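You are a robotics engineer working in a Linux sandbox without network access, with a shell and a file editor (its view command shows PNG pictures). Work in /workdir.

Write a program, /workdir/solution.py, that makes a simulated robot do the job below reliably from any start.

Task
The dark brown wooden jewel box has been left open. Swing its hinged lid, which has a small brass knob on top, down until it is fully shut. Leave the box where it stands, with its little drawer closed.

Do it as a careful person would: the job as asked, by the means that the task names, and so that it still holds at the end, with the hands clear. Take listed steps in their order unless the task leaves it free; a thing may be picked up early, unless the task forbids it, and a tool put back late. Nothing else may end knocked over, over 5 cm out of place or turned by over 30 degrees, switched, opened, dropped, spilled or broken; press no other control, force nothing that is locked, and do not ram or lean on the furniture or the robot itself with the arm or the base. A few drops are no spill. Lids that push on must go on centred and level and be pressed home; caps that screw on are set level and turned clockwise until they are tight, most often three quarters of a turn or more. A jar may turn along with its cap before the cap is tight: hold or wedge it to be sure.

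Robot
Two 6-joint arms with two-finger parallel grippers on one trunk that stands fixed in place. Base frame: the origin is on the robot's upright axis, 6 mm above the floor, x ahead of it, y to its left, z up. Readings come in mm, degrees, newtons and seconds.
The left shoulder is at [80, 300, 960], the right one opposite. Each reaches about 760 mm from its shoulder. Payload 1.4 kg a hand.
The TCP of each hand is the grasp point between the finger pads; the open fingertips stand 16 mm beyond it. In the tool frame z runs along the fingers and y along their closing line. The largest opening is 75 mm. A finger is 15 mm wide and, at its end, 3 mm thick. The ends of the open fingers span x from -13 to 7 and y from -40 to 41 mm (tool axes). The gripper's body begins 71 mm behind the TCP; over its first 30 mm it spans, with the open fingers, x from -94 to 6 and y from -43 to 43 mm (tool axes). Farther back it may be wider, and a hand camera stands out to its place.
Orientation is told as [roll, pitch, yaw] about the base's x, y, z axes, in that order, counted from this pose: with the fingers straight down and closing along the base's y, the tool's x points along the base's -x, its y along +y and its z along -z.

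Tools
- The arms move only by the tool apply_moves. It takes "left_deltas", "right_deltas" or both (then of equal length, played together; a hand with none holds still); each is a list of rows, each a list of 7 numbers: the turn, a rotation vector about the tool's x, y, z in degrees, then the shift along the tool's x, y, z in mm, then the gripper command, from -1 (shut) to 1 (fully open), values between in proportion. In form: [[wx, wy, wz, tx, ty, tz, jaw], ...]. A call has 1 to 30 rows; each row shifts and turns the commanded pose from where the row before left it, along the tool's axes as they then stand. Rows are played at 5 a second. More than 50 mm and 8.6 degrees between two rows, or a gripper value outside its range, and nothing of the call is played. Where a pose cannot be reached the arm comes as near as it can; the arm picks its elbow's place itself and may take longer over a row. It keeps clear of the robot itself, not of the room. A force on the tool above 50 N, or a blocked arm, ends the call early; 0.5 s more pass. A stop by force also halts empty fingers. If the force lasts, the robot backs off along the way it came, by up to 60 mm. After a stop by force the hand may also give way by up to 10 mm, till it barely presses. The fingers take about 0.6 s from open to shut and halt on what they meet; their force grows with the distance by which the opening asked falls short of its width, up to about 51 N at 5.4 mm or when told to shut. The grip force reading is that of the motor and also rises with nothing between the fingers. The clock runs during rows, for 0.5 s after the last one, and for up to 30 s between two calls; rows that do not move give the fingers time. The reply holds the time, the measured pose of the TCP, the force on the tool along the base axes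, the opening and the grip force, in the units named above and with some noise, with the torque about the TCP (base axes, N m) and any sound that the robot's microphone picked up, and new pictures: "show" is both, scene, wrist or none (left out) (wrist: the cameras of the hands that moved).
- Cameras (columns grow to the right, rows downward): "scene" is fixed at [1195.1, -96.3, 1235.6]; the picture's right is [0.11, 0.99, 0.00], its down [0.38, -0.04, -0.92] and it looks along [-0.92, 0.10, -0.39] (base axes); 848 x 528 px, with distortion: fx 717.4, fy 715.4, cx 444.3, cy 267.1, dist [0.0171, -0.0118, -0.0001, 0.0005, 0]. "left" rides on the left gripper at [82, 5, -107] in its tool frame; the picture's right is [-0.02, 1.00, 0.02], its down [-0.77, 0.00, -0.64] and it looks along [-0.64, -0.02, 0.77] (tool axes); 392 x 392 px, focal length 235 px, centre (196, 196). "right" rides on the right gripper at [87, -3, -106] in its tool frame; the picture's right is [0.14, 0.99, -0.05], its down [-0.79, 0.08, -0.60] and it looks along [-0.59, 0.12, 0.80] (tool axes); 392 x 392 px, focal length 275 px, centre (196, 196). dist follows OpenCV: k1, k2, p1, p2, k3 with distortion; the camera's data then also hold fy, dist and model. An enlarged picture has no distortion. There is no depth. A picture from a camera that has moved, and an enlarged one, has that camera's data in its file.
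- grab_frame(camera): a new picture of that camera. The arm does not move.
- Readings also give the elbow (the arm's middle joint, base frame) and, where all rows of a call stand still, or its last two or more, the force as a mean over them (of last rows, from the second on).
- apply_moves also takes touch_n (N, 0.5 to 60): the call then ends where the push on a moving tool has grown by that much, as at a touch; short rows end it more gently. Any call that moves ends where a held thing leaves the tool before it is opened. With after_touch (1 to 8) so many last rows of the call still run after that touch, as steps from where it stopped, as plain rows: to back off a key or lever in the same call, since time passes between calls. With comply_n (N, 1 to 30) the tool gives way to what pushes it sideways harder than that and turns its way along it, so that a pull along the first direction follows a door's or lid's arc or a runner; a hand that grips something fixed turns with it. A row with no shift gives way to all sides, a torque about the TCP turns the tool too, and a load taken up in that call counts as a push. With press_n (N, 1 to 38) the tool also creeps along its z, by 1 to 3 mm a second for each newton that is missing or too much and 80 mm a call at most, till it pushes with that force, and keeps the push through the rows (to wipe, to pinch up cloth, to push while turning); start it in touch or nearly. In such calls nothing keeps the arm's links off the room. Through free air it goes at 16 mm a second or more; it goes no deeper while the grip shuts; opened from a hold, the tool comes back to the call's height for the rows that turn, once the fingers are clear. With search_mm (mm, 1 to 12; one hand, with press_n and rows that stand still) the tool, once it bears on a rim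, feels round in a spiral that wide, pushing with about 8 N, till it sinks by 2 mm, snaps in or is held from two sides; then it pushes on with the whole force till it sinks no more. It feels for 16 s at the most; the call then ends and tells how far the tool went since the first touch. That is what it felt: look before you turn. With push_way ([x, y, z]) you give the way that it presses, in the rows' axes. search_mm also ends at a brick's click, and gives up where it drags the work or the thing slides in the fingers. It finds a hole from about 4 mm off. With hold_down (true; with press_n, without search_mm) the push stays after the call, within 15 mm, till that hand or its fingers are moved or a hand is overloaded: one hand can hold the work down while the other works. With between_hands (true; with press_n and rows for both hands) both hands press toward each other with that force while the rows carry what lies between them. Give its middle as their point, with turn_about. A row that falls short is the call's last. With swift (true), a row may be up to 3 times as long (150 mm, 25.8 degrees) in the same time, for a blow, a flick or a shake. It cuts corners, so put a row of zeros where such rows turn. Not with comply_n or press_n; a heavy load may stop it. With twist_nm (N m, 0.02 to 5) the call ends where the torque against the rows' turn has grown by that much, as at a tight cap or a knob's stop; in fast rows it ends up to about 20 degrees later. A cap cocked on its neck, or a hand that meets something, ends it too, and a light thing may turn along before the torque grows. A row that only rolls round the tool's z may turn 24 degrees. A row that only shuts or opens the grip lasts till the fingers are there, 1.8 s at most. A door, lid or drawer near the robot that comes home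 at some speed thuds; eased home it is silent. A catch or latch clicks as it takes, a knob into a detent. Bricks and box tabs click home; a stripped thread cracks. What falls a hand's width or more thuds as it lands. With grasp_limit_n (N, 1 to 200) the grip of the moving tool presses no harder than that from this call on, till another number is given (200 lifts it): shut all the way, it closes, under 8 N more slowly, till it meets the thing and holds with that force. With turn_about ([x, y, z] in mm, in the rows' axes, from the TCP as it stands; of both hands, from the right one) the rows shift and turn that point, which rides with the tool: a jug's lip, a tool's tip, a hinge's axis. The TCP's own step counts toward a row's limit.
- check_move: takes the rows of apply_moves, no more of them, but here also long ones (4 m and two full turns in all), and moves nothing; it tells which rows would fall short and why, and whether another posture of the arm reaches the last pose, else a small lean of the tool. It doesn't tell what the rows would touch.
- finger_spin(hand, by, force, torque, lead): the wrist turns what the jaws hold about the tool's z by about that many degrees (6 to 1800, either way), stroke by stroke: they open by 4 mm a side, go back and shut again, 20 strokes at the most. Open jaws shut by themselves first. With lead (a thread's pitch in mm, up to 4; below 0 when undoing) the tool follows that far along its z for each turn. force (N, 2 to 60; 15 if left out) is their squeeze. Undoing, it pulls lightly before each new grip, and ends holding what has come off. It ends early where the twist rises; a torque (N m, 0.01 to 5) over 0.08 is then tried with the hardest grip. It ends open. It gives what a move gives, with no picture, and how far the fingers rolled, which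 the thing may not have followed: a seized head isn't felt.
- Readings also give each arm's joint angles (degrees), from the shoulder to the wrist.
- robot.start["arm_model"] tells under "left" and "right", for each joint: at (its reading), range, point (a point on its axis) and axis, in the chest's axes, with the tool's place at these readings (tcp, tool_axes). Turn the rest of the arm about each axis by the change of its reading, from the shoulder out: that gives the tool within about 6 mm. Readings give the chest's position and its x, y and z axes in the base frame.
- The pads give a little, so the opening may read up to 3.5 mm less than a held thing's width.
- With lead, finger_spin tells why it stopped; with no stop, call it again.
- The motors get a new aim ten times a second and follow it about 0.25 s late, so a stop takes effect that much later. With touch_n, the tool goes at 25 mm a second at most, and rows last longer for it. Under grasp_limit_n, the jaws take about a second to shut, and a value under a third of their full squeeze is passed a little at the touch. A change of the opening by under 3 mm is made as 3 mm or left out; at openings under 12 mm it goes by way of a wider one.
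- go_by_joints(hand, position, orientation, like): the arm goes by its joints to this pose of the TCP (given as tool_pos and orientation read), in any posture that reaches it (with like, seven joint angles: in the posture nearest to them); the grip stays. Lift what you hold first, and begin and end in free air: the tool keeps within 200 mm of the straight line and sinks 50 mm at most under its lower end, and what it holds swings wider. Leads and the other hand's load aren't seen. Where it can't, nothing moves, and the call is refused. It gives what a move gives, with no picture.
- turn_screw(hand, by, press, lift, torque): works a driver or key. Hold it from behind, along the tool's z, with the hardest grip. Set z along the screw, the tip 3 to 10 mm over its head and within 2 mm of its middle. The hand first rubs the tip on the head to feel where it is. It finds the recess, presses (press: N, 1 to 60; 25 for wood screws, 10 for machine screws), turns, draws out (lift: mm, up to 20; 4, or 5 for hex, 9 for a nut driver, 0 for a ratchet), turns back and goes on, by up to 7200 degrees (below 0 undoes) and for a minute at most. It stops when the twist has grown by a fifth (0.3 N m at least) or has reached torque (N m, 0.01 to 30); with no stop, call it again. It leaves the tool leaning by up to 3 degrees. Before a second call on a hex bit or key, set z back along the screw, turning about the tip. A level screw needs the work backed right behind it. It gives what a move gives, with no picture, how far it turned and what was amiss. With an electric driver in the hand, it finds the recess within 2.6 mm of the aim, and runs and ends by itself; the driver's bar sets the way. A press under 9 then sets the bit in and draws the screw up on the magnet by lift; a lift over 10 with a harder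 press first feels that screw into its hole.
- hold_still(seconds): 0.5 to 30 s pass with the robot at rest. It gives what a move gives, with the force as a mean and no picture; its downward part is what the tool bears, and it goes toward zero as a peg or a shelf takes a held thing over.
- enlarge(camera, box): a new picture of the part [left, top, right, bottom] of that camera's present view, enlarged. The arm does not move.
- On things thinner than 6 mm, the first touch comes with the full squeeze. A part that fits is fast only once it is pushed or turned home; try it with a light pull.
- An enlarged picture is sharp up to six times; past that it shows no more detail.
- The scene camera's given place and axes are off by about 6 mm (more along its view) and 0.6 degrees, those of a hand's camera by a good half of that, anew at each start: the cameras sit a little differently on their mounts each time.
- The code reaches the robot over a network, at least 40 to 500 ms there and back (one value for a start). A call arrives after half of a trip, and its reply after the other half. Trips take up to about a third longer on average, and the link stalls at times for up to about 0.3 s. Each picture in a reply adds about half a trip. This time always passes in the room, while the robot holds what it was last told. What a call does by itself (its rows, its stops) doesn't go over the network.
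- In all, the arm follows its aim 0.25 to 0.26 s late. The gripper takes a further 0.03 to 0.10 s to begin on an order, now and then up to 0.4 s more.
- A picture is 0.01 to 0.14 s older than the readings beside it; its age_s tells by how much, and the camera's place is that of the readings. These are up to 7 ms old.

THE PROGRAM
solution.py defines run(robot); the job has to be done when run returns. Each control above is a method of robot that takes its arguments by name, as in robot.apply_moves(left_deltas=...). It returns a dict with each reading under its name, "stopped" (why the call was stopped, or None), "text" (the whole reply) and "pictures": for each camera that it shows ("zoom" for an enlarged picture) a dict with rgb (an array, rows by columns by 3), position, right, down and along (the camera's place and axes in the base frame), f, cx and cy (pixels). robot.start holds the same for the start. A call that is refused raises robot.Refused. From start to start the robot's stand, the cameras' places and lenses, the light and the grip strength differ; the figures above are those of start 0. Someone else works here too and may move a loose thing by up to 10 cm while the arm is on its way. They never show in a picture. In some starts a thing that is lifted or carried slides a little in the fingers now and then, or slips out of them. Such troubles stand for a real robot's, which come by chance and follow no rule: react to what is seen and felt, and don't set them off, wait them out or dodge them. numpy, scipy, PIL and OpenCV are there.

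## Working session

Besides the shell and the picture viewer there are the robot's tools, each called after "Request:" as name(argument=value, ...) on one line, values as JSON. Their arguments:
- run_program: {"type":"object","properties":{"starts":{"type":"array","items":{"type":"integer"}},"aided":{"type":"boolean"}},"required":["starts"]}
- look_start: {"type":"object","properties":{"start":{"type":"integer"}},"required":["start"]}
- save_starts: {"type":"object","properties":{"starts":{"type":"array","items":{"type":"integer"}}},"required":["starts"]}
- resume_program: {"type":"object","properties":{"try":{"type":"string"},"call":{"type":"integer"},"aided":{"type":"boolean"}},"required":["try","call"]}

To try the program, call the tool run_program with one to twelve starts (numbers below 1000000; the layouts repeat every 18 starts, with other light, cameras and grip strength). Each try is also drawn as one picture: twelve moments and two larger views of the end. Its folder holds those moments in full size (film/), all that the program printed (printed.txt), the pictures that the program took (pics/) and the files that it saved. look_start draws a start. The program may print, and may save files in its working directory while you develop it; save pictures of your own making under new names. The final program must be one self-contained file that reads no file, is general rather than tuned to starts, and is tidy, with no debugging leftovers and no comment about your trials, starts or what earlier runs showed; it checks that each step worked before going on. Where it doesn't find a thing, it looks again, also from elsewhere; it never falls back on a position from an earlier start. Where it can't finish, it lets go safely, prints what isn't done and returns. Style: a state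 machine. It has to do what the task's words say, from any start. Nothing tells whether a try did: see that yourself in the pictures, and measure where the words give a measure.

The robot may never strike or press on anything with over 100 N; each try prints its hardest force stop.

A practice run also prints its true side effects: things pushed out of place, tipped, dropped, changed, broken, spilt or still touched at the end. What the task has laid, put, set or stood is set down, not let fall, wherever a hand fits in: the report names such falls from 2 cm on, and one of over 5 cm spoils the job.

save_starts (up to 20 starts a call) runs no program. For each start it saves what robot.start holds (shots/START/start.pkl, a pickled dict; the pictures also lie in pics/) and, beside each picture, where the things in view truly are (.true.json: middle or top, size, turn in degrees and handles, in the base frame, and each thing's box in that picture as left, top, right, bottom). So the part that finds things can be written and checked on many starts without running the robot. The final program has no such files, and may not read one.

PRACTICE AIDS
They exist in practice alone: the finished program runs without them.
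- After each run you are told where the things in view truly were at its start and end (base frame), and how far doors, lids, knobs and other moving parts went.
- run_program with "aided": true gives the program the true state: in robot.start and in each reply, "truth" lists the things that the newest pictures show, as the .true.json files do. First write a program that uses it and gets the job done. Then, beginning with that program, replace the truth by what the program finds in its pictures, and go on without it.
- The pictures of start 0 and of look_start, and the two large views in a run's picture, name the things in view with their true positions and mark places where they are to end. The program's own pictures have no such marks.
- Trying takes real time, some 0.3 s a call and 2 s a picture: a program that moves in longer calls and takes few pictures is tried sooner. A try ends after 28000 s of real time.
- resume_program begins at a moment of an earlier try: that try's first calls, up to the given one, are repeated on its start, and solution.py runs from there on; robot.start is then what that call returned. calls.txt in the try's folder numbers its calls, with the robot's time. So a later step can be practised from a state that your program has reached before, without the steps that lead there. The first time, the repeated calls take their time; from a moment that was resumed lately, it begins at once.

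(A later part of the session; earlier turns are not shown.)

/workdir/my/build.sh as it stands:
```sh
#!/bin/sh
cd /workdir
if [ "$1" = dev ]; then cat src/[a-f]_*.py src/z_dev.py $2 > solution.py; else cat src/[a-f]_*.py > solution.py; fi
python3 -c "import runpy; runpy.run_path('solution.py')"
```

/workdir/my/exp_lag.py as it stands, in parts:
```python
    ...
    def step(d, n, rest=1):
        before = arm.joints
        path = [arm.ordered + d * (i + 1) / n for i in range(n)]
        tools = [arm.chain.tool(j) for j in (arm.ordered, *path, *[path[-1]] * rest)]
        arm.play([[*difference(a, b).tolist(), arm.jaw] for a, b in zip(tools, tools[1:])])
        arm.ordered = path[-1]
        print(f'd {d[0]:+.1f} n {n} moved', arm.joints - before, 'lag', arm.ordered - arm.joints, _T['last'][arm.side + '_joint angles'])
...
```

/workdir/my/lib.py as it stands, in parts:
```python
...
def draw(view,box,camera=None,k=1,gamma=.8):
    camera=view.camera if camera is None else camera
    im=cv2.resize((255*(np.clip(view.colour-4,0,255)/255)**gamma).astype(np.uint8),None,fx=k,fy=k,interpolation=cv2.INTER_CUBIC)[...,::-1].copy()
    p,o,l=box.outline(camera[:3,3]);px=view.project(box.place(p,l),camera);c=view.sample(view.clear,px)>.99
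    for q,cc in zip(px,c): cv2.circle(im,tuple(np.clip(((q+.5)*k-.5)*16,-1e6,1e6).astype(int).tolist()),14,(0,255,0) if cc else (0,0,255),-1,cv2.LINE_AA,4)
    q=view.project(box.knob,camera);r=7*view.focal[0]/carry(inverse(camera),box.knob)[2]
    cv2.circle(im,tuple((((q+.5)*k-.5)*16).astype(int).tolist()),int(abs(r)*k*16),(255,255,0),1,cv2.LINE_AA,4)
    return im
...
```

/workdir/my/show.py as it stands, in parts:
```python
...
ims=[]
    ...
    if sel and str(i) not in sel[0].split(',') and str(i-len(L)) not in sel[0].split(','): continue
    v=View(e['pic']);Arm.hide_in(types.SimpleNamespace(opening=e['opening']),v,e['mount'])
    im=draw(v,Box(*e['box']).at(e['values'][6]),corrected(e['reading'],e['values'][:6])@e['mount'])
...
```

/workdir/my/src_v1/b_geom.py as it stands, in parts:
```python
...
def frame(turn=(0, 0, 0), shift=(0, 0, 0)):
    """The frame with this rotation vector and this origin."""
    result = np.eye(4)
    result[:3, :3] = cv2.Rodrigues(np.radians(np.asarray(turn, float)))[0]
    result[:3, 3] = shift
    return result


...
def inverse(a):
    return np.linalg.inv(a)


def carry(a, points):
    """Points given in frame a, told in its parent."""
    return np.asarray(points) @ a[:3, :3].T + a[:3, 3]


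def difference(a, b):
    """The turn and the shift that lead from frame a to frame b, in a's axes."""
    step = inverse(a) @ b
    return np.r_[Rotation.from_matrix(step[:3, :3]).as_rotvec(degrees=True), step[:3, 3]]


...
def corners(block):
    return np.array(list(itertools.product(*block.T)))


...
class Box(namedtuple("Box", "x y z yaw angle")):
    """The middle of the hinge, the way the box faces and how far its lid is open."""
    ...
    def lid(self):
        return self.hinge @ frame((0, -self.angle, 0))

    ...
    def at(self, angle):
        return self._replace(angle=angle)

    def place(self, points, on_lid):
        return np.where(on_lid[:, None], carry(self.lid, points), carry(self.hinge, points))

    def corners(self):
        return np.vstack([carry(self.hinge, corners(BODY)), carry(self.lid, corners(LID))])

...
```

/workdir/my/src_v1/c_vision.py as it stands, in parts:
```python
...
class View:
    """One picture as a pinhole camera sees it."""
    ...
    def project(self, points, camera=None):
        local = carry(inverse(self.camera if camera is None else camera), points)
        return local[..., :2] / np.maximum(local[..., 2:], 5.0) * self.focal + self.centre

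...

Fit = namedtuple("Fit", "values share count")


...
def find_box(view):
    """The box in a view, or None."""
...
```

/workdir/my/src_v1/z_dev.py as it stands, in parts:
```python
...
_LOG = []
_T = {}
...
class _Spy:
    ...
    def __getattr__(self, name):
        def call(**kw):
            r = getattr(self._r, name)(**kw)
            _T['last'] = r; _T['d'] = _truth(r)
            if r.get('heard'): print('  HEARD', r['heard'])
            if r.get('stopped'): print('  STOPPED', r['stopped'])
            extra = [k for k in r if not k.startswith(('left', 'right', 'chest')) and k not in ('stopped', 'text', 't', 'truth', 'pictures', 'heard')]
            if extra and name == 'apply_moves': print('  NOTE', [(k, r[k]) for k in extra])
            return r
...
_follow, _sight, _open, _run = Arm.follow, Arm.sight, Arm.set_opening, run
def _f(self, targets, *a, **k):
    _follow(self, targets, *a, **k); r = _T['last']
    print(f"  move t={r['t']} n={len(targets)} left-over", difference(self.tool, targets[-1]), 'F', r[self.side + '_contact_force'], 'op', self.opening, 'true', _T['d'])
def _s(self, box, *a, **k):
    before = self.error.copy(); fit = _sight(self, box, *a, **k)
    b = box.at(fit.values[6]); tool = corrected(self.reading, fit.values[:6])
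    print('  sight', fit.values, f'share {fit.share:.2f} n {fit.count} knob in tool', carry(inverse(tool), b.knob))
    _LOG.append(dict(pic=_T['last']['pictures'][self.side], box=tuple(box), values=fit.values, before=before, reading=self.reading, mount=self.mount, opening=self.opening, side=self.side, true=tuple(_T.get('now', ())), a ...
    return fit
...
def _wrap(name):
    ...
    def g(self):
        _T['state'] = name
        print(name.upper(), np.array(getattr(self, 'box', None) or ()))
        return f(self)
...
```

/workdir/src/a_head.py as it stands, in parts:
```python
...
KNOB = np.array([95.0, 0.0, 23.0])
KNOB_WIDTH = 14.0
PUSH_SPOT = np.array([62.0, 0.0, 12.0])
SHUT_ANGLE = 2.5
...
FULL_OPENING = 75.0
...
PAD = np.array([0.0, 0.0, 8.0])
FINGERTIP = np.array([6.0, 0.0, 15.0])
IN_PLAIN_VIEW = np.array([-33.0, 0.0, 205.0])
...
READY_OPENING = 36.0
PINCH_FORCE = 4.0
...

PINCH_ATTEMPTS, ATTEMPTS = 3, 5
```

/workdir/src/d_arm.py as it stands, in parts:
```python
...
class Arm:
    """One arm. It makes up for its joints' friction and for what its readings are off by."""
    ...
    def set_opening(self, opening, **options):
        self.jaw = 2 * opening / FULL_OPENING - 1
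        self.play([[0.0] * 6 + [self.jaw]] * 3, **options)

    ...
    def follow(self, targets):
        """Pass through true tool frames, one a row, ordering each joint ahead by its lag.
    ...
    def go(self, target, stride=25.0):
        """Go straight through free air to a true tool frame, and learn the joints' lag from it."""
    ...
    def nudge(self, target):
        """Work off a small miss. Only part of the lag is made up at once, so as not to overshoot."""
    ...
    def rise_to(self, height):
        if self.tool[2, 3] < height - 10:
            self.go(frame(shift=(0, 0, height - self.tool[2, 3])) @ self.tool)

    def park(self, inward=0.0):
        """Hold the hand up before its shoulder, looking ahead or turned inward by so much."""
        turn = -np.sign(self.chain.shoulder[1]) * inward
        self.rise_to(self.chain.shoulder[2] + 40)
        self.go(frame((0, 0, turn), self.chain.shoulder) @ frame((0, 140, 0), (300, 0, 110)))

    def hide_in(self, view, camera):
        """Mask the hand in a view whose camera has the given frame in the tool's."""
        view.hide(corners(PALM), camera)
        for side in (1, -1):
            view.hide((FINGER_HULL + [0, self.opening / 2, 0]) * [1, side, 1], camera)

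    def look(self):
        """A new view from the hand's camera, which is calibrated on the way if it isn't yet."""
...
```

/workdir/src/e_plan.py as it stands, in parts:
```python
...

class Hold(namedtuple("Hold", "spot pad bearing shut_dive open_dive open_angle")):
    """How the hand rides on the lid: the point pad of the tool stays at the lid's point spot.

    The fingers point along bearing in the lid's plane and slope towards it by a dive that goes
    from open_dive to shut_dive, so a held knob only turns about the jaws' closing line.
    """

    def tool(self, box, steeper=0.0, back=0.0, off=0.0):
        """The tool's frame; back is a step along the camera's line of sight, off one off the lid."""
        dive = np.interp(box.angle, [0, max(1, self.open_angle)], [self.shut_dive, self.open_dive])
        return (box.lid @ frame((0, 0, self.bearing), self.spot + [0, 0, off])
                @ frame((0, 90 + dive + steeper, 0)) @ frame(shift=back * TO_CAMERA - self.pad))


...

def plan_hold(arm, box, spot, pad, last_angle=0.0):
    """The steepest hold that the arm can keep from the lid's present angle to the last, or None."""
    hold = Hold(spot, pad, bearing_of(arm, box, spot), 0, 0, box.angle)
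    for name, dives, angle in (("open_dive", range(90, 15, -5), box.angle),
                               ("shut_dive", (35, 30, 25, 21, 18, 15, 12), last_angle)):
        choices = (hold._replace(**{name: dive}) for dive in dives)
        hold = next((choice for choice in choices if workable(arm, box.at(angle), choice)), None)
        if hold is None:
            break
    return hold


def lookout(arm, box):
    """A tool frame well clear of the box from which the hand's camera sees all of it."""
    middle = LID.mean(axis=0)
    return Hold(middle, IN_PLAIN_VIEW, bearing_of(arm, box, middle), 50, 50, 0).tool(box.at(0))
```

```bash
cd /workdir && python3 - <<'EOF'
def sub(path, old, new):
    s=open(path).read(); assert s.count(old)==1,(path,old); open(path,'w').write(s.replace(old,new))
sub('src/b_geom.py','''    def place(self, points, on_lid):''','''    def turned_to(self, point):
        """The box with its lid turned so that the knob is nearest to a point."""
        x, _, z = carry(inverse(self.hinge), point)
        return self.at(np.degrees(np.arctan2(z, x) - np.arctan2(KNOB[2], KNOB[0])))

    def place(self, points, on_lid):''')
sub('src/c_vision.py','''Fit = namedtuple("Fit", "values share count")
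''','''class Fit(namedtuple("Fit", "values share count")):
    """A model's values, with the share and the count of its outline's points that lie on edges."""

    @property
    def sound(self):
        return self.share > 0.72 and self.count > 35
''')
sub('src/e_plan.py','"spot pad bearing shut_dive open_dive open_angle"','"spot pad last_angle bearing shut_dive open_dive open_angle"')
sub('src/e_plan.py','def plan_hold(arm, box, spot, pad, last_angle=0.0):','def plan_hold(arm, box, spot, pad, last_angle):')
sub('src/e_plan.py','Hold(spot, pad, bearing_of','Hold(spot, pad, last_angle, bearing_of')
sub('src/e_plan.py','Hold(middle, IN_PLAIN_VIEW, bearing_of','Hold(middle, IN_PLAIN_VIEW, 0, bearing_of')
sub('src/a_head.py','''PINCH_ATTEMPTS, ATTEMPTS = 3, 5
''','''# Ways to move the lid, the best first: its point, the tool's point, the angle to bring it to.
WAYS = [(KNOB, PAD, 0.0), (PUSH_SPOT, FINGERTIP, 0.0), (PUSH_SPOT, FINGERTIP, 45.0)]
PINCH_ATTEMPTS, ATTEMPTS = 3, 5
''')
EOF
cat > src/f_job.py <<'EOF'


# ---------------------------------------------------------------- the job

class State(Enum):
    FIND = auto()
    SEARCH = auto()
    PLAN = auto()
    APPROACH = auto()
    AIM = auto()
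    PINCH = auto()
    SWING = auto()
    PUSH = auto()
    WITHDRAW = auto()
    CHECK = auto()
    END = auto()


class Job:
    """One method for each state; it returns the state that follows."""

    def __init__(self, robot):
        self.robot = robot
        self.arms = [Arm(robot, side) for side in ("left", "right")]
        self.arm = self.box = self.hold = None
        self.attempts = 0

    def scene(self):
        view = View(self.robot.grab_frame(camera="scene")["pictures"]["scene"])
        for arm in self.arms:
            arm.hide_in(view, inverse(arm.tool) @ view.camera)
        return view

    def watch(self, expected):
        """The box as the scene camera now sees it near where it is expected, or None."""
        fit = fit_box(self.scene(), expected, (8, 5, 3, 3), (6, 6, 0.3, 3, 3))
        return Box(*fit.values) if fit.sound else None

    def sight(self, spread, sweep=0):
        """Learn from the hand's camera where the hand is against the box. False if it can't."""
        fit = self.arm.sight(self.box, spread, sweep)
        if fit.sound:
            self.arm.error, self.box = fit.values[:6], self.box.at(fit.values[6])
        return fit.sound

    def knob_in_hand(self):
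        return carry(inverse(self.arm.tool), self.box.knob)

    def holds_knob(self):
        return 0.55 * KNOB_WIDTH < self.arm.opening < 1.3 * KNOB_WIDTH

    @staticmethod
    def give_up(reason):
        print(f"Not done: {reason}.")
        return State.END

    def find(self):
        self.box = find_box(self.scene())
        return State.PLAN if self.box else State.SEARCH

    def search(self):
        """Take the hands out of the scene camera's way and look round with their own cameras."""
        for inward, arm in itertools.product((30, 0, 55, -30), self.arms):
            arm.park(inward)
            self.box = find_box(self.scene()) or find_box(arm.look())
            if inward:
                arm.park()
            if self.box:
                return State.PLAN
        return self.give_up("the jewel box can't be found, so its lid is not known to be shut")

    def plan(self):
        if self.box.angle < SHUT_ANGLE:
            print("The lid is shut.")
            return State.END
        if self.attempts == ATTEMPTS:
            return self.give_up(f"the lid is still open by {self.box.angle:.0f} degrees")
        self.attempts += 1
        for way in WAYS if self.attempts <= PINCH_ATTEMPTS else WAYS[1:]:
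            holds = {arm: hold for arm in self.arms if (hold := plan_hold(arm, self.box, *way))}
            if holds:
                arm = max(holds, key=lambda arm: holds[arm].shut_dive + 0.1 * holds[arm].open_dive)
                if self.arm not in (None, arm):
                    self.arm.park()
                self.arm, self.hold = arm, holds[arm]
                return State.APPROACH
        return self.give_up("the lid is still open, as it is out of reach")

    def approach(self):
        """Bring the hand near, and see that the box is still there."""
        arm, planned = self.arm, self.box
        arm.look()
        arm.rise_to(planned.z + 140)
        arm.go(self.hold.tool(planned, steeper=20, back=80, off=50))
        self.box = self.watch(planned) or find_box(self.scene()) or planned
        if np.abs(self.box.corners() - planned.corners()).max() > 15:
            return State.PLAN
        if not self.sight((4, 15, 1), sweep=5):
            return State.WITHDRAW
        self.hold = plan_hold(arm, self.box, *self.hold[:3]) or self.hold
        return State.AIM if self.hold.spot is KNOB else State.PUSH

    def aim(self):
        """Set the open fingers round the knob, looking again after each step."""
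        self.arm.set_opening(READY_OPENING)
        for off, stride, spread in ((40, 20, (2, 5, 0.5)), (14, 5, (0.5, 3, 0.5)), (2, 3, (0.5, 3, 0.5))):
            self.arm.go(self.hold.tool(self.box, off=off), stride)
            if not self.sight(spread):
                return State.WITHDRAW
        self.arm.nudge(self.hold.tool(self.box))
        in_place = self.sight((0.5, 1, 1)) and np.linalg.norm(self.knob_in_hand() - PAD) < 6
        return State.PINCH if in_place else State.WITHDRAW

    def pinch(self):
        self.hold = self.hold._replace(pad=self.knob_in_hand() * [1, 0, 1])
        self.arm.set_opening(0, grasp_limit_n=PINCH_FORCE)
        if self.arm.opening > KNOB_WIDTH:
            self.arm.set_opening(0)
        return State.SWING if self.holds_knob() else State.WITHDRAW

    def swing(self):
        """Ease the lid down, slowly at the end. Where the scene camera sees the knob tells where
        the fingers truly are, which keeps them on the arc that leaves the box in its place."""
        arm, seen = self.arm, self.box
        slow_from = min(self.box.angle, 10)
        angles = np.r_[np.arange(self.box.angle, slow_from, -1.5), np.arange(slow_from, -2.5, -0.4)]
        for stretch in np.array_split(angles, len(angles) // 8):
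            held = carry(arm.tool, self.hold.pad)
            if now := self.watch(seen.turned_to(held)):
                arm.error[3:] += np.clip(now.knob - held, -4, 4)
                seen = now
            arm.follow([self.hold.tool(self.box.at(angle)) for angle in stretch])
            self.box = self.box.at(max(0, stretch[-1]))
            if not self.holds_knob():
                break
        return State.WITHDRAW

    def push(self):
        """Where the knob can't be had, lead the lid down with the shut fingertips."""
        self.arm.set_opening(0)
        self.arm.go(self.hold.tool(self.box, off=25), 15)
        if self.sight((2, 5, 0.5)):
            angles = np.arange(self.box.angle + 18, self.hold.last_angle, -1.5)
            self.arm.follow([self.hold.tool(self.box.at(angle)) for angle in angles])
            self.box = self.box.at(self.hold.last_angle)
        return State.WITHDRAW

    def withdraw(self):
        """Let go, lift the fingers straight off the lid and stand back."""
        arm = self.arm
        arm.set_opening(READY_OPENING)
        if arm.opening < 0.8 * READY_OPENING:
            arm.set_opening(FULL_OPENING)
        if arm.opening < 1.5 * KNOB_WIDTH:
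            return self.give_up("the fingers don't open, so the hand is not clear of the box")
        arm.go(frame(shift=45 * self.box.lid[:3, 2]) @ arm.tool, 8)
        arm.go(lookout(arm, self.box))
        return State.CHECK

    def check(self):
        """See that the lid is shut and that the box stands where it stood."""
        self.box = self.box.at(0)
        if not self.sight((3, 10, 5), sweep=4) or self.box.angle > SHUT_ANGLE:
            return State.FIND
        print("The lid is shut.")
        seen = self.watch(self.box) or find_box(self.scene()) or self.box
        shift = np.linalg.norm((seen.corners() - self.box.corners()).mean(axis=0))
        return self.give_up(f"the box has moved by {shift:.0f} mm") if shift > 40 else State.END


def run(robot):
    job, state = Job(robot), State.FIND
    while state is not State.END:
        try:
            state = getattr(job, state.name.lower())()
        except Blocked as reason:
            if state in (State.SEARCH, State.PLAN, State.WITHDRAW):
                state = job.give_up(f"an arm is blocked ({reason}), and the lid is not known to be shut")
            else:
                state = State.WITHDRAW
EOF
python3 - <<'EOF'
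s=open('/workdir/src/z_dev.py').read()
s=s.replace('''    _follow(self, targets, *a, **k); r = _T['last']
    print(f"  move t={r['t']} n={len(targets)} left-over", difference(self.tool, targets[-1]), 'F', r[self.side + '_contact_force'], 'op', self.opening, 'true', _T['d'])
''','''    w = _follow(self, targets, *a, **k); r = _T['last']
    print(f"  move t={r['t']} n={len(targets)} left-over", difference(self.tool, targets[-1]), 'F', r[self.side + '_contact_force'], 'op', self.opening, 'true', _T['d'])
    return w
_nudge, _watch, _fit_box = Arm.nudge, Job.watch, fit_box
def _n(self, target):
    t0 = _T['last']['t']; _nudge(self, target)
    print(f"  nudge dt={_T['last']['t'] - t0:.1f} left-over", difference(self.tool, target), 'true', _T['d'])
def fit_box(view, *a, **k):
    _T['fit'] = _fit_box(view, *a, **k); _T['clear'] = view.clear
    return _T['fit']
def _w(self, expected):
    b = _watch(self, expected); f = _T['fit']; _T.setdefault('scene0', self.box.at(0))
    print('  watch', f.values - _T['scene0'], f'exp {expected.angle:.1f} share {f.share:.2f} n {f.count}', 'true', _T['d'], 'knob-held', Box(*f.values).knob - carry(self.arm.tool, self.hold.pad))
    _LOG.append(dict(pic=_T['last']['pictures']['scene'], scene=True, box=tuple(expected), values=f.values, clear=_T['clear'], state=_T.get('state'), d=_T['d'], scene0=tuple(_T['scene0'])))
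    return b
Arm.nudge, Job.watch = _n, _w
''')
s=s.replace("values=fit.values, before","values=fit.values.copy(), before")
s=s.replace("print(name.upper(), np.array(getattr(self, 'box', None) or ()))","print(name.upper(), np.array(self.box or ()), *((self.arm.side, np.array(self.hold[2:]), self.hold.pad, self.arm.calibrated) if name in ('aim', 'swing', 'push') else ()))")
open('/workdir/src/z_dev.py','w').write(s)
s=open('/workdir/my/show.py').read()
s=s.replace("    v=View(e['pic']);Arm","""    if bool(e.get('scene'))!=SC: continue
    if SC:
      v=View(e['pic']);v.clear=e['clear'];b=Box(*e['values']);im=draw(v,b);c=v.project(b.corners()).mean(0).astype(int)
      x,y=np.clip(c-196,0,np.array(im.shape[1::-1])-392);im=im[y:y+392,x:x+392].copy()
      cv2.putText(im,f"{run_} {i} {e['state']}",(3,15),0,.5,(0,255,255));ims.append(im);continue
    v=View(e['pic']);Arm""").replace("ims=[]\n","ims=[]\nSC=sys.argv[1]=='-s'\nif SC: del sys.argv[1]\n")
open('/workdir/my/show.py','w').write(s)
EOF
sh my/build.sh dev && python3 --version
```

```text
Python 3.13.15
```

Request:
run_program(starts=[0,14,5], aided=true)

```text
start 0: the program crashed; ended at 19 s after 13 calls; force stops 0; side effects: none; picture: runs/011_start0/film.png
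truly, at the start (base frame, mm): lid of the jewel box middle [679.0, 62.0, 886.0], turned to 80.0 degrees (shut 0.0, open 100.0); large pearl bead middle [418.0, 388.0, 754.0], turned 69.0 degrees; large pearl bead middle [401.0, 399.0, 754.0], turned 32.0 degrees; large pearl bead middle [413.0, 399.0, 754.0], turned 143.0 degrees; pearl dish middle [413.0, 404.0, 757.0], turned -42.0 degrees; large pearl bead middle [396.0, 409.0, 754.0], turned 69.0 degrees; large pearl bead middle [407.0, 409.0, 754.0], turned -69.0 degrees; large pearl bead middle [419.0, 409.0, 754.0], turned -106.0 degrees; large pearl bead middle [431.0, 407.0, 754.0], turned -143.0 degrees; large pearl bead middle [402.0, 419.0, 754.0], turned -5.0 degrees; large pearl bead middle [413.0, 419.0, 754.0], turned 32.0 degrees; large pearl bead middle [426.0, 418.0, 754.0], turned -5.0 degrees; large pearl bead middle [408.0, 429.0, 754.0], turned 106.0 degrees; large pearl bead middle [420.0, 429.0, 754.0], turned 180.0 degrees; tare key of the scale middle [334.0, 498.0, 763.0], slid to -0.0 (shut 0.0, open 2.0); faceted bead middle [627.0, 314.0, 750.0], turned -2.0 degrees
truly, at the end (base frame, mm): lid of the jewel box middle [679.0, 62.0, 886.0], turned to 80.0 degrees (shut 0.0, open 100.0); jewel box middle [718.0, 28.0, 787.0], turned 49.0 degrees; drawer of the jewel box middle [730.0, 17.0, 763.0], slid to 0.0 (shut 0.0, open 70.0); beading line middle [676.0, 252.0, 747.0]; small crystal bead middle [690.0, 256.0, 747.0], turned 89.0 degrees; small crystal bead middle [694.0, 256.0, 747.0], turned 158.0 degrees; pearl bead middle [700.0, 257.0, 748.0], turned 96.0 degrees; crystal bead middle [708.0, 259.0, 748.0], turned 122.0 degrees; pearl bead middle [718.0, 261.0, 748.0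], turned 118.0 degrees; crystal bead middle [689.0, 269.0, 748.0], turned -156.0 degrees; pearl bead middle [688.0, 280.0, 750.0], turned -34.0 degrees; bead box middle [878.0, 80.0, 758.0], turned -41.0 degrees; speckled bead middle [695.0, 286.0, 751.0], turned -94.0 degrees; speckled bead middle [683.0, 288.0, 751.0], turned -125.0 degrees; small crystal bead middle [676.0, 302.0, 748.0], turned -35.0 degrees; crystal bead middle [695.0, 302.0, 750.0], turned -29.0 degrees
truly, parts that move: lid of the jewel box turns from 0 (shut) to 100 (open) degrees: 80 at the start, 80 to 80 on the way, 80 at the end; tare key of the scale slides from 0 (shut) to 2 (open) mm: -0 at the start, -0 to -0 on the way, -0 at the end; drawer of the jewel box slides from 0 (shut) to 70 (open) mm: 0 at the start, 0 to 0 on the way, 0 at the end



















































































































































































































































































































































































































































































































































































































































































































































































































































































































































































































































































































































































































































































































































































































































































































































































































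












































































































































































































Traceback (most recent call last):
  File "solution.py", line 873, in run
    try: _run(_Spy(robot))
         ~~~~^^^^^^^^^^^^^
  File "solution.py", line 803, in run
    state = getattr(job, state.name.lower())()
  File "solution.py", line 868, in g
    return f(self)
  File "solution.py", line 738, in aim
    self.arm.nudge(self.hold.tool(self.box))
    ~~~~~~~~~~~~~~^^^^^^^^^^^^^^^^^^^^^^^^^^
  File "solution.py", line 843, in _n
    t0 = _T['last']['t']; _nudge(self, target)
         ~~~~~~~~~~^^^^^
KeyError: 't'

start 14: the program crashed; ended at 25 s after 14 calls; force stops 0; side effects: none; picture: runs/011_start14/film.png
truly, at the start (base frame, mm): lid of the jewel box middle [673.0, -23.0, 899.0], turned to 76.8 degrees (shut 0.0, open 100.0); large pearl bead middle [413.0, 341.0, 767.0], turned 40.0 degrees; large pearl bead middle [431.0, 333.0, 767.0], turned 78.0 degrees; large pearl bead middle [425.0, 343.0, 767.0], turned 152.0 degrees; large pearl bead middle [406.0, 350.0, 767.0], turned 78.0 degrees; large pearl bead middle [417.0, 352.0, 767.0], turned -61.0 degrees; pearl dish middle [424.0, 348.0, 770.0], turned -33.0 degrees; large pearl bead middle [410.0, 362.0, 767.0], turned 4.0 degrees; large pearl bead middle [429.0, 354.0, 767.0], turned -97.0 degrees; large pearl bead middle [422.0, 363.0, 767.0], turned 40.0 degrees; large pearl bead middle [441.0, 354.0, 767.0], turned -134.0 degrees; large pearl bead middle [415.0, 373.0, 767.0], turned 115.0 degrees; large pearl bead middle [434.0, 365.0, 767.0], turned 4.0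 degrees; large pearl bead middle [427.0, 374.0, 767.0], turned -171.0 degrees; tare key of the scale middle [346.0, 430.0, 777.0], slid to -0.0 (shut 0.0, open 2.0); sorting dish middle [514.0, 446.0, 770.0], turned -39.0 degrees
truly, at the end (base frame, mm): lid of the jewel box middle [673.0, -23.0, 899.0], turned to 76.8 degrees (shut 0.0, open 100.0); large pearl bead middle [413.0, 341.0, 767.0], turned 40.0 degrees; large pearl bead middle [431.0, 333.0, 767.0], turned 78.0 degrees; large pearl bead middle [425.0, 343.0, 767.0], turned 152.0 degrees; large pearl bead middle [406.0, 350.0, 767.0], turned 78.0 degrees; large pearl bead middle [417.0, 352.0, 767.0], turned -61.0 degrees; pearl dish middle [424.0, 348.0, 770.0], turned -33.0 degrees; large pearl bead middle [410.0, 362.0, 767.0], turned 4.0 degrees; large pearl bead middle [429.0, 354.0, 767.0], turned -97.0 degrees; large pearl bead middle [422.0, 363.0, 767.0], turned 40.0 degrees; large pearl bead middle [441.0, 354.0, 767.0], turned -134.0 degrees; large pearl bead middle [415.0, 373.0, 767.0], turned 115.0 degrees; large pearl bead middle [434.0, 365.0, 767.0], turned 4.0 degrees; large pearl bead middle [427.0, 374.0, 767.0], turned -171.0 degrees; jewel box middle [708.0, -57.0, 800.0], turned 46.0 degrees; tare key of the scale middle [346.0, 430.0, 777.0], slid to -0.0 (shut 0.0, open 2.0)
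truly, parts that move: lid of the jewel box turns from 0 (shut) to 100 (open) degrees: 76.8 at the start, 76.8 to 76.8 on the way, 76.8 at the end; tare key of the scale slides from 0 (shut) to 2 (open) mm: -0 at the start, -0 to -0 on the way, -0 at the end
































































































































































































































































































































































































































































































































































































































































































































































































































































































































































































































































































































































































































































































































































































































































































































































































































































































































































































































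Traceback (most recent call last):
  File "solution.py", line 873, in run
    try: _run(_Spy(robot))
         ~~~~^^^^^^^^^^^^^
  File "solution.py", line 803, in run
    state = getattr(job, state.name.lower())()
  File "solution.py", line 868, in g
    return f(self)
  File "solution.py", line 738, in aim
    self.arm.nudge(self.hold.tool(self.box))
    ~~~~~~~~~~~~~~^^^^^^^^^^^^^^^^^^^^^^^^^^
  File "solution.py", line 843, in _n
    t0 = _T['last']['t']; _nudge(self, target)
         ~~~~~~~~~~^^^^^
KeyError: 't'

start 5: the program crashed; ended at 19 s after 13 calls; force stops 0; side effects: none; picture: runs/011_start5/film.png
truly, at the start (base frame, mm): lid of the jewel box middle [695.0, 36.0, 883.0], turned to 77.6 degrees (shut 0.0, open 100.0); large pearl bead middle [424.0, 387.0, 751.0], turned 62.0 degrees; large pearl bead middle [414.0, 393.0, 751.0], turned 99.0 degrees; large pearl bead middle [444.0, 386.0, 751.0], turned 99.0 degrees; large pearl bead middle [434.0, 393.0, 751.0], turned 173.0 degrees; large pearl bead middle [424.0, 399.0, 751.0], turned -39.0 degrees; large pearl bead middle [414.0, 405.0, 751.0], turned 25.0 degrees; pearl dish middle [432.0, 398.0, 753.0], turned -12.0 degrees; large pearl bead middle [435.0, 405.0, 751.0], turned -76.0 degrees; large pearl bead middle [425.0, 411.0, 751.0], turned 62.0 degrees; large pearl bead middle [414.0, 417.0, 751.0], turned 136.0 degrees; large pearl bead middle [446.0, 409.0, 751.0], turned -113.0 degrees; large pearl bead middle [435.0, 417.0, 751.0], turned 25.0 degrees; large pearl bead middle [425.0, 423.0, 751.0], turned -150.0 degrees; bead scale middle [353.0, 533.0, 752.0], turned -42.0 degrees; sorting dish middle [566.0, 482.0, 753.0], turned -66.0 degrees
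truly, at the end (base frame, mm): lid of the jewel box middle [695.0, 36.0, 883.0], turned to 77.6 degrees (shut 0.0, open 100.0); jewel box middle [732.0, 3.0, 784.0], turned 48.0 degrees; drawer of the jewel box middle [744.0, -7.0, 760.0], slid to 0.0 (shut 0.0, open 70.0); flower pendant middle [782.0, 189.0, 746.0], turned -42.0 degrees; speckled bead middle [860.0, 56.0, 747.0], turned 106.0 degrees; faceted bead middle [861.0, 74.0, 747.0], turned 32.0 degrees; oval bead middle [770.0, 209.0, 747.0], turned 45.0 degrees; pearl bead middle [867.0, 42.0, 747.0], turned -69.0 degrees; pearl bead middle [868.0, 68.0, 747.0], turned 116.0 degrees; faceted bead middle [764.0, 218.0, 746.0], turned 31.0 degrees; pearl bead middle [718.0, 233.0, 745.0], turned 71.0 degrees; crystal bead middle [726.0, 232.0, 745.0], turned 103.0 degrees; pearl bead middle [871.0, 76.0, 747.0], turned 69.0 degrees; faceted bead middle [758.0, 226.0, 747.0], turned 36.0 degrees; oval bead middle [877.0, 45.0, 749.0], turned -5.0 degrees; pearl bead middle [734.0, 235.0, 745.0], turned 118.0 degrees
truly, parts that move: lid of the jewel box turns from 0 (shut) to 100 (open) degrees: 77.6 at the start, 77.6 to 77.6 on the way, 77.6 at the end; drawer of the jewel box slides from 0 (shut) to 70 (open) mm: 0 at the start, 0 to 0 on the way, 0 at the end



















































































































































































































































































































































































































































































































































































































































































































































































































































































































































































































































































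












































































































































































































































































































































































































































































































































































































































































































































Traceback (most recent call last):
  File "solution.py", line 873, in run
    try: _run(_Spy(robot))
         ~~~~^^^^^^^^^^^^^
  File "solution.py", line 803, in run
    state = getattr(job, state.name.lower())()
  File "solution.py", line 868, in g
    return f(self)
  File "solution.py", line 738, in aim
    self.arm.nudge(self.hold.tool(self.box))
    ~~~~~~~~~~~~~~^^^^^^^^^^^^^^^^^^^^^^^^^^
  File "solution.py", line 843, in _n
    t0 = _T['last']['t']; _nudge(self, target)
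         ~~~~~~~~~~^^^^^
KeyError: 't'
```

```bash
cd /workdir && python3 - <<'EOF'
s=open('src/z_dev.py').read()
s=s.replace("_T['last'] = r; _T['d']","_T['last'] = r; _T['t'] = r.get('t', _T.get('t', 0)); _T['d']").replace("_T['last']['t']","_T['t']")
open('src/z_dev.py','w').write(s)
EOF
sh my/build.sh dev
```

```text
(no output)
```

Request:
run_program(starts=[0], aided=true)

```text
start 0: the program ran to its end; ended at 59 s after 39 calls; force stops 0; side effects: none; picture: runs/012_start0/film.png
truly, at the start (base frame, mm): lid of the jewel box middle [679.0, 62.0, 886.0], turned to 80.0 degrees (shut 0.0, open 100.0); large pearl bead middle [418.0, 388.0, 754.0], turned 69.0 degrees; large pearl bead middle [401.0, 399.0, 754.0], turned 32.0 degrees; large pearl bead middle [413.0, 399.0, 754.0], turned 143.0 degrees; pearl dish middle [413.0, 404.0, 757.0], turned -42.0 degrees; large pearl bead middle [396.0, 409.0, 754.0], turned 69.0 degrees; large pearl bead middle [407.0, 409.0, 754.0], turned -69.0 degrees; large pearl bead middle [419.0, 409.0, 754.0], turned -106.0 degrees; large pearl bead middle [431.0, 407.0, 754.0], turned -143.0 degrees; large pearl bead middle [402.0, 419.0, 754.0], turned -5.0 degrees; large pearl bead middle [413.0, 419.0, 754.0], turned 32.0 degrees; large pearl bead middle [426.0, 418.0, 754.0], turned -5.0 degrees; large pearl bead middle [408.0, 429.0, 754.0], turned 106.0 degrees; large pearl bead middle [420.0, 429.0, 754.0], turned 180.0 degrees; tare key of the scale middle [334.0, 498.0, 763.0], slid to -0.0 (shut 0.0, open 2.0); faceted bead middle [627.0, 314.0, 750.0], turned -2.0 degrees
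truly, at the end (base frame, mm): lid of the jewel box middle [720.0, 27.0, 836.0], turned to -0.0 degrees (shut 0.0, open 100.0); jewel box middle [720.0, 27.0, 787.0], turned 49.0 degrees; drawer of the jewel box middle [731.0, 17.0, 763.0], slid to 0.0 (shut 0.0, open 70.0); beading line middle [676.0, 252.0, 747.0]; small crystal bead middle [690.0, 256.0, 747.0], turned 89.0 degrees; small crystal bead middle [694.0, 256.0, 747.0], turned 158.0 degrees; pearl bead middle [700.0, 257.0, 748.0], turned 96.0 degrees; crystal bead middle [689.0, 269.0, 748.0], turned -156.0 degrees; crystal bead middle [708.0, 259.0, 748.0], turned 122.0 degrees; pearl bead middle [688.0, 280.0, 750.0], turned -34.0 degrees; pearl bead middle [718.0, 261.0, 748.0], turned 118.0 degrees; speckled bead middle [683.0, 288.0, 751.0], turned -125.0 degrees; faceted bead middle [627.0, 314.0, 750.0], turned -2.0 degrees; speckled bead middle [695.0, 286.0, 751.0], turned -94.0 degrees; oval bead middle [756.0, 233.0, 750.0], turned 45.0 degrees; flower pendant middle [768.0, 214.0, 749.0], turned -42.0 degrees
truly, parts that move: lid of the jewel box turns from 0 (shut) to 100 (open) degrees: 80 at the start, 0 to 80 on the way, -0 at the end; tare key of the scale slides from 0 (shut) to 2 (open) mm: -0 at the start, -0 to -0 on the way, -0 at the end; drawer of the jewel box slides from 0 (shut) to 70 (open) mm: 0 at the start, 0 to 0 on the way, 0 at the end
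```

```bash
cd /workdir && grep -v '^$' runs/012_start0/printed.txt | cut -c1-200 | tr -s ' '
```

```text
FIND []
PLAN [679.6 65.1 831.3 -42.2 80. ]
APPROACH [679.6 65.1 831.3 -42.2 80. ]
 move t=3.8 n=5 left-over [ 0. 0. -0.1 -1.1 -0.3 1.3] F [-4.3, -1.1, -3.0] op 74.9 true [ 0. 0. 0. 0. 80.]
 move t=8.9 n=21 left-over [ 0.1 -0.5 0.3 -4.7 -0.1 -0.9] F [0.3, 0.2, 1.4] op 74.9 true [ 0. 0. 0. 0. 80.]
 watch [ 0. 0. 0. 0. 80.] exp 80.0 share 0.94 n 225 true [ 0. 0. 0. 0. 80.] knob-held [102.3 -80.8 4.1]
 sight [ 2.8 -1.5 0.4 3.4 -1.2 3. 79.3] share 1.00 n 124 knob in tool [-67.9 -2.2 116.8]
AIM [679.6 65.1 831.3 -42.2 79.3] left [ 0. 18.8 18. 90. 79.3] [0. 0. 8.] True
 jaws 36.0 35.9 0.2 true [ 0. 0. 0. 0. 80.]
 move t=14.0 n=7 left-over [-0. 0.1 0.2 -0.4 -0.7 -0.4] F [-1.8, 1.8, 0.2] op 35.9 true [ 0. 0. 0. 0. 80.]
 sight [ 2.2 -1.5 0.3 4.1 -1.4 2.7 79.3] share 0.99 n 79 knob in tool [-0.1 -0.8 46.9]
 move t=16.4 n=6 left-over [-0. -0. 0.1 -0.4 0.3 1. ] F [-6.5, 2.1, -0.1] op 35.9 true [ 0. 0. 0. 0. 80.]
 sight [ 2.1 -1.5 0.3 4.1 -2. 2.5 79.3] share 1.00 n 67 knob in tool [-0.6 0.7 22.6]
 move t=18.8 n=6 left-over [-0.2 -0. -0.1 0.4 0.5 0. ] F [-6.0, 1.5, 0.3] op 35.9 true [ 0. 0. 0. 0. 80.]
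 sight [ 2.2 -1.5 0.3 3.7 -2.1 2.2 79.4] share 1.00 n 63 knob in tool [-0.1 0.7 10.1]
 nudge dt=1.4 left-over [ 0.3 -0. 0. -0.2 -0.1 0.3] true [ 0. 0. 0. 0. 80.]
 sight [ 2.2 -1.5 0.3 3.7 -2.1 2.3 79.3] share 1.00 n 62 knob in tool [-0.1 -0.2 8.4]
PINCH [679.6 65.1 831.3 -42.2 79.3]
 jaws 0 13.5 6.9 true [ 0. 0. 0. 0. 79.9]
SWING [679.6 65.1 831.3 -42.2 79.3] left [ 0. 18.8 18. 90. 79.3] [-0.1 -0. 8.4] True
 watch [ 0.1 0.2 0. -0. 80.1] exp 79.3 share 0.94 n 213 true [ 0. 0. 0. 0. 79.9] knob-held [-0.8 1.1 0.5]
 move t=26.3 n=9 left-over [-0. 0.1 -0.1 0.5 -0.2 -0.1] F [-8.0, 2.2, 0.5] op 13.5 true [ 0. 0. 0. 0. 67.3]
 watch [ 0.4 0.1 0.1 -0. 67.4] exp 67.3 share 0.93 n 178 true [ 0. 0. 0. 0. 67.3] knob-held [-0.1 0.1 -0.3]
 move t=29.4 n=9 left-over [ 0.2 -0.2 0.1 0.4 -0.8 1.4] F [-5.8, 2.7, 1.6] op 13.5 true [ 0. 0. 0. 0. 54.7]
 watch [ 0.4 0. 0.1 0.1 54.8] exp 54.8 share 0.90 n 173 true [ 0. 0. 0. 0. 54.7] knob-held [-0.2 -0.4 0.3]
 move t=32.4 n=9 left-over [ 0.1 -0.1 -0. 1. -0.5 0.5] F [-1.4, 1.6, 0.5] op 13.5 true [ 0. 0. 0. 0. 40.9]
 watch [ 0.3 -0.2 0.2 0. 41. ] exp 40.9 share 0.90 n 192 true [ 0. 0. 0. 0. 40.9] knob-held [-0.6 -0.3 -0.1]
 move t=35.4 n=9 left-over [ 0.2 -0. 0.1 0.8 -0.3 0.9] F [-8.3, 4.4, 1.1] op 13.5 true [ 0. 0. 0. 0. 27.7]
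 watch [ 0.3 -0.2 0.1 0.2 27.8] exp 27.6 share 0.91 n 147 true [ 0. 0. 0. 0. 27.7] knob-held [-0. -0.1 0.3]
 move t=38.5 n=9 left-over [ 0.3 -0. 0.2 1.3 -0.5 0.5] F [-8.5, 4.9, 0.7] op 13.5 true [ 0. 0. 0. 0. 14.2]
 watch [ 0.2 0. -0.1 0.3 14.5] exp 14.2 share 0.97 n 115 true [ 0. 0. 0. 0. 14.2] knob-held [-0.3 0.4 0.2]
 move t=41.5 n=9 left-over [ 0.1 -0.1 0.2 0.4 -0.8 0.8] F [-13.7, 5.9, 1.2] op 13.5 true [0. 0. 0. 0. 8.]
 watch [-0.6 0.4 -0.3 0.3 8.2] exp 8.2 share 0.88 n 93 true [0. 0. 0. 0. 8.] knob-held [-0.2 -0.1 -0. ]
 move t=44.5 n=9 left-over [ 0.1 0. 0.3 -1.7 -0.7 0.1] F [-8.3, 3.4, 0.9] op 13.5 true [-1. 0. 0. 0. 2.8]
 watch [-1.3 0.6 -0.4 0.1 2.4] exp 3.3 share 1.00 n 66 true [-1. 0. 0. 0. 2.8] knob-held [-0.3 -0.6 -1.5]
 HEARD thud
 move t=47.9 n=8 left-over [ 0.1 -0.4 0.4 -2.5 0.1 0.6] F [-7.9, 3.1, 0.2] op 13.8 true [-1. 1. 0. 0. 0.]
 watch [-2.1 1.1 -0.5 -0. -0.4] exp -0.2 share 1.00 n 62 true [-1. 1. 0. 0. 0.] knob-held [-0.5 0.2 -0.4]
 move t=50.7 n=8 left-over [ 0.2 0.3 0.1 1.9 -0.8 1.1] F [-7.3, 2.2, 1.2] op 13.8 true [ 2. -1. 0. 0. -0.]
WITHDRAW [679.6 65.1 831.3 -42.2 0. ]
 jaws 36.0 35.6 0.0 true [ 2. -1. 0. 0. -0.]
 move t=54.7 n=7 left-over [ 0. 0.6 -0.3 -0.6 0.5 0.8] F [9.8, -3.7, -2.7] op 35.6 true [ 2. -1. 0. 0. -0.]
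 move t=57.6 n=10 left-over [-0.3 -1.3 -0. -5.9 -1.1 -3.4] F [2.0, -0.3, -1.1] op 35.6 true [ 2. -1. 0. 0. -0.]
CHECK [679.6 65.1 831.3 -42.2 0. ]
 sight [ 3. -0.3 -2.4 4.1 -0.8 5.4 -1.1] share 0.99 n 270 knob in tool [-83.3 -7.4 211.8]
The lid is shut.
 watch [ 1.3 -0.5 -0.1 0.3 -0.4] exp -1.1 share 0.99 n 84 true [ 2. -1. 0. 0. -0.] knob-held [ 169.6 -87.1 -110.6]
```

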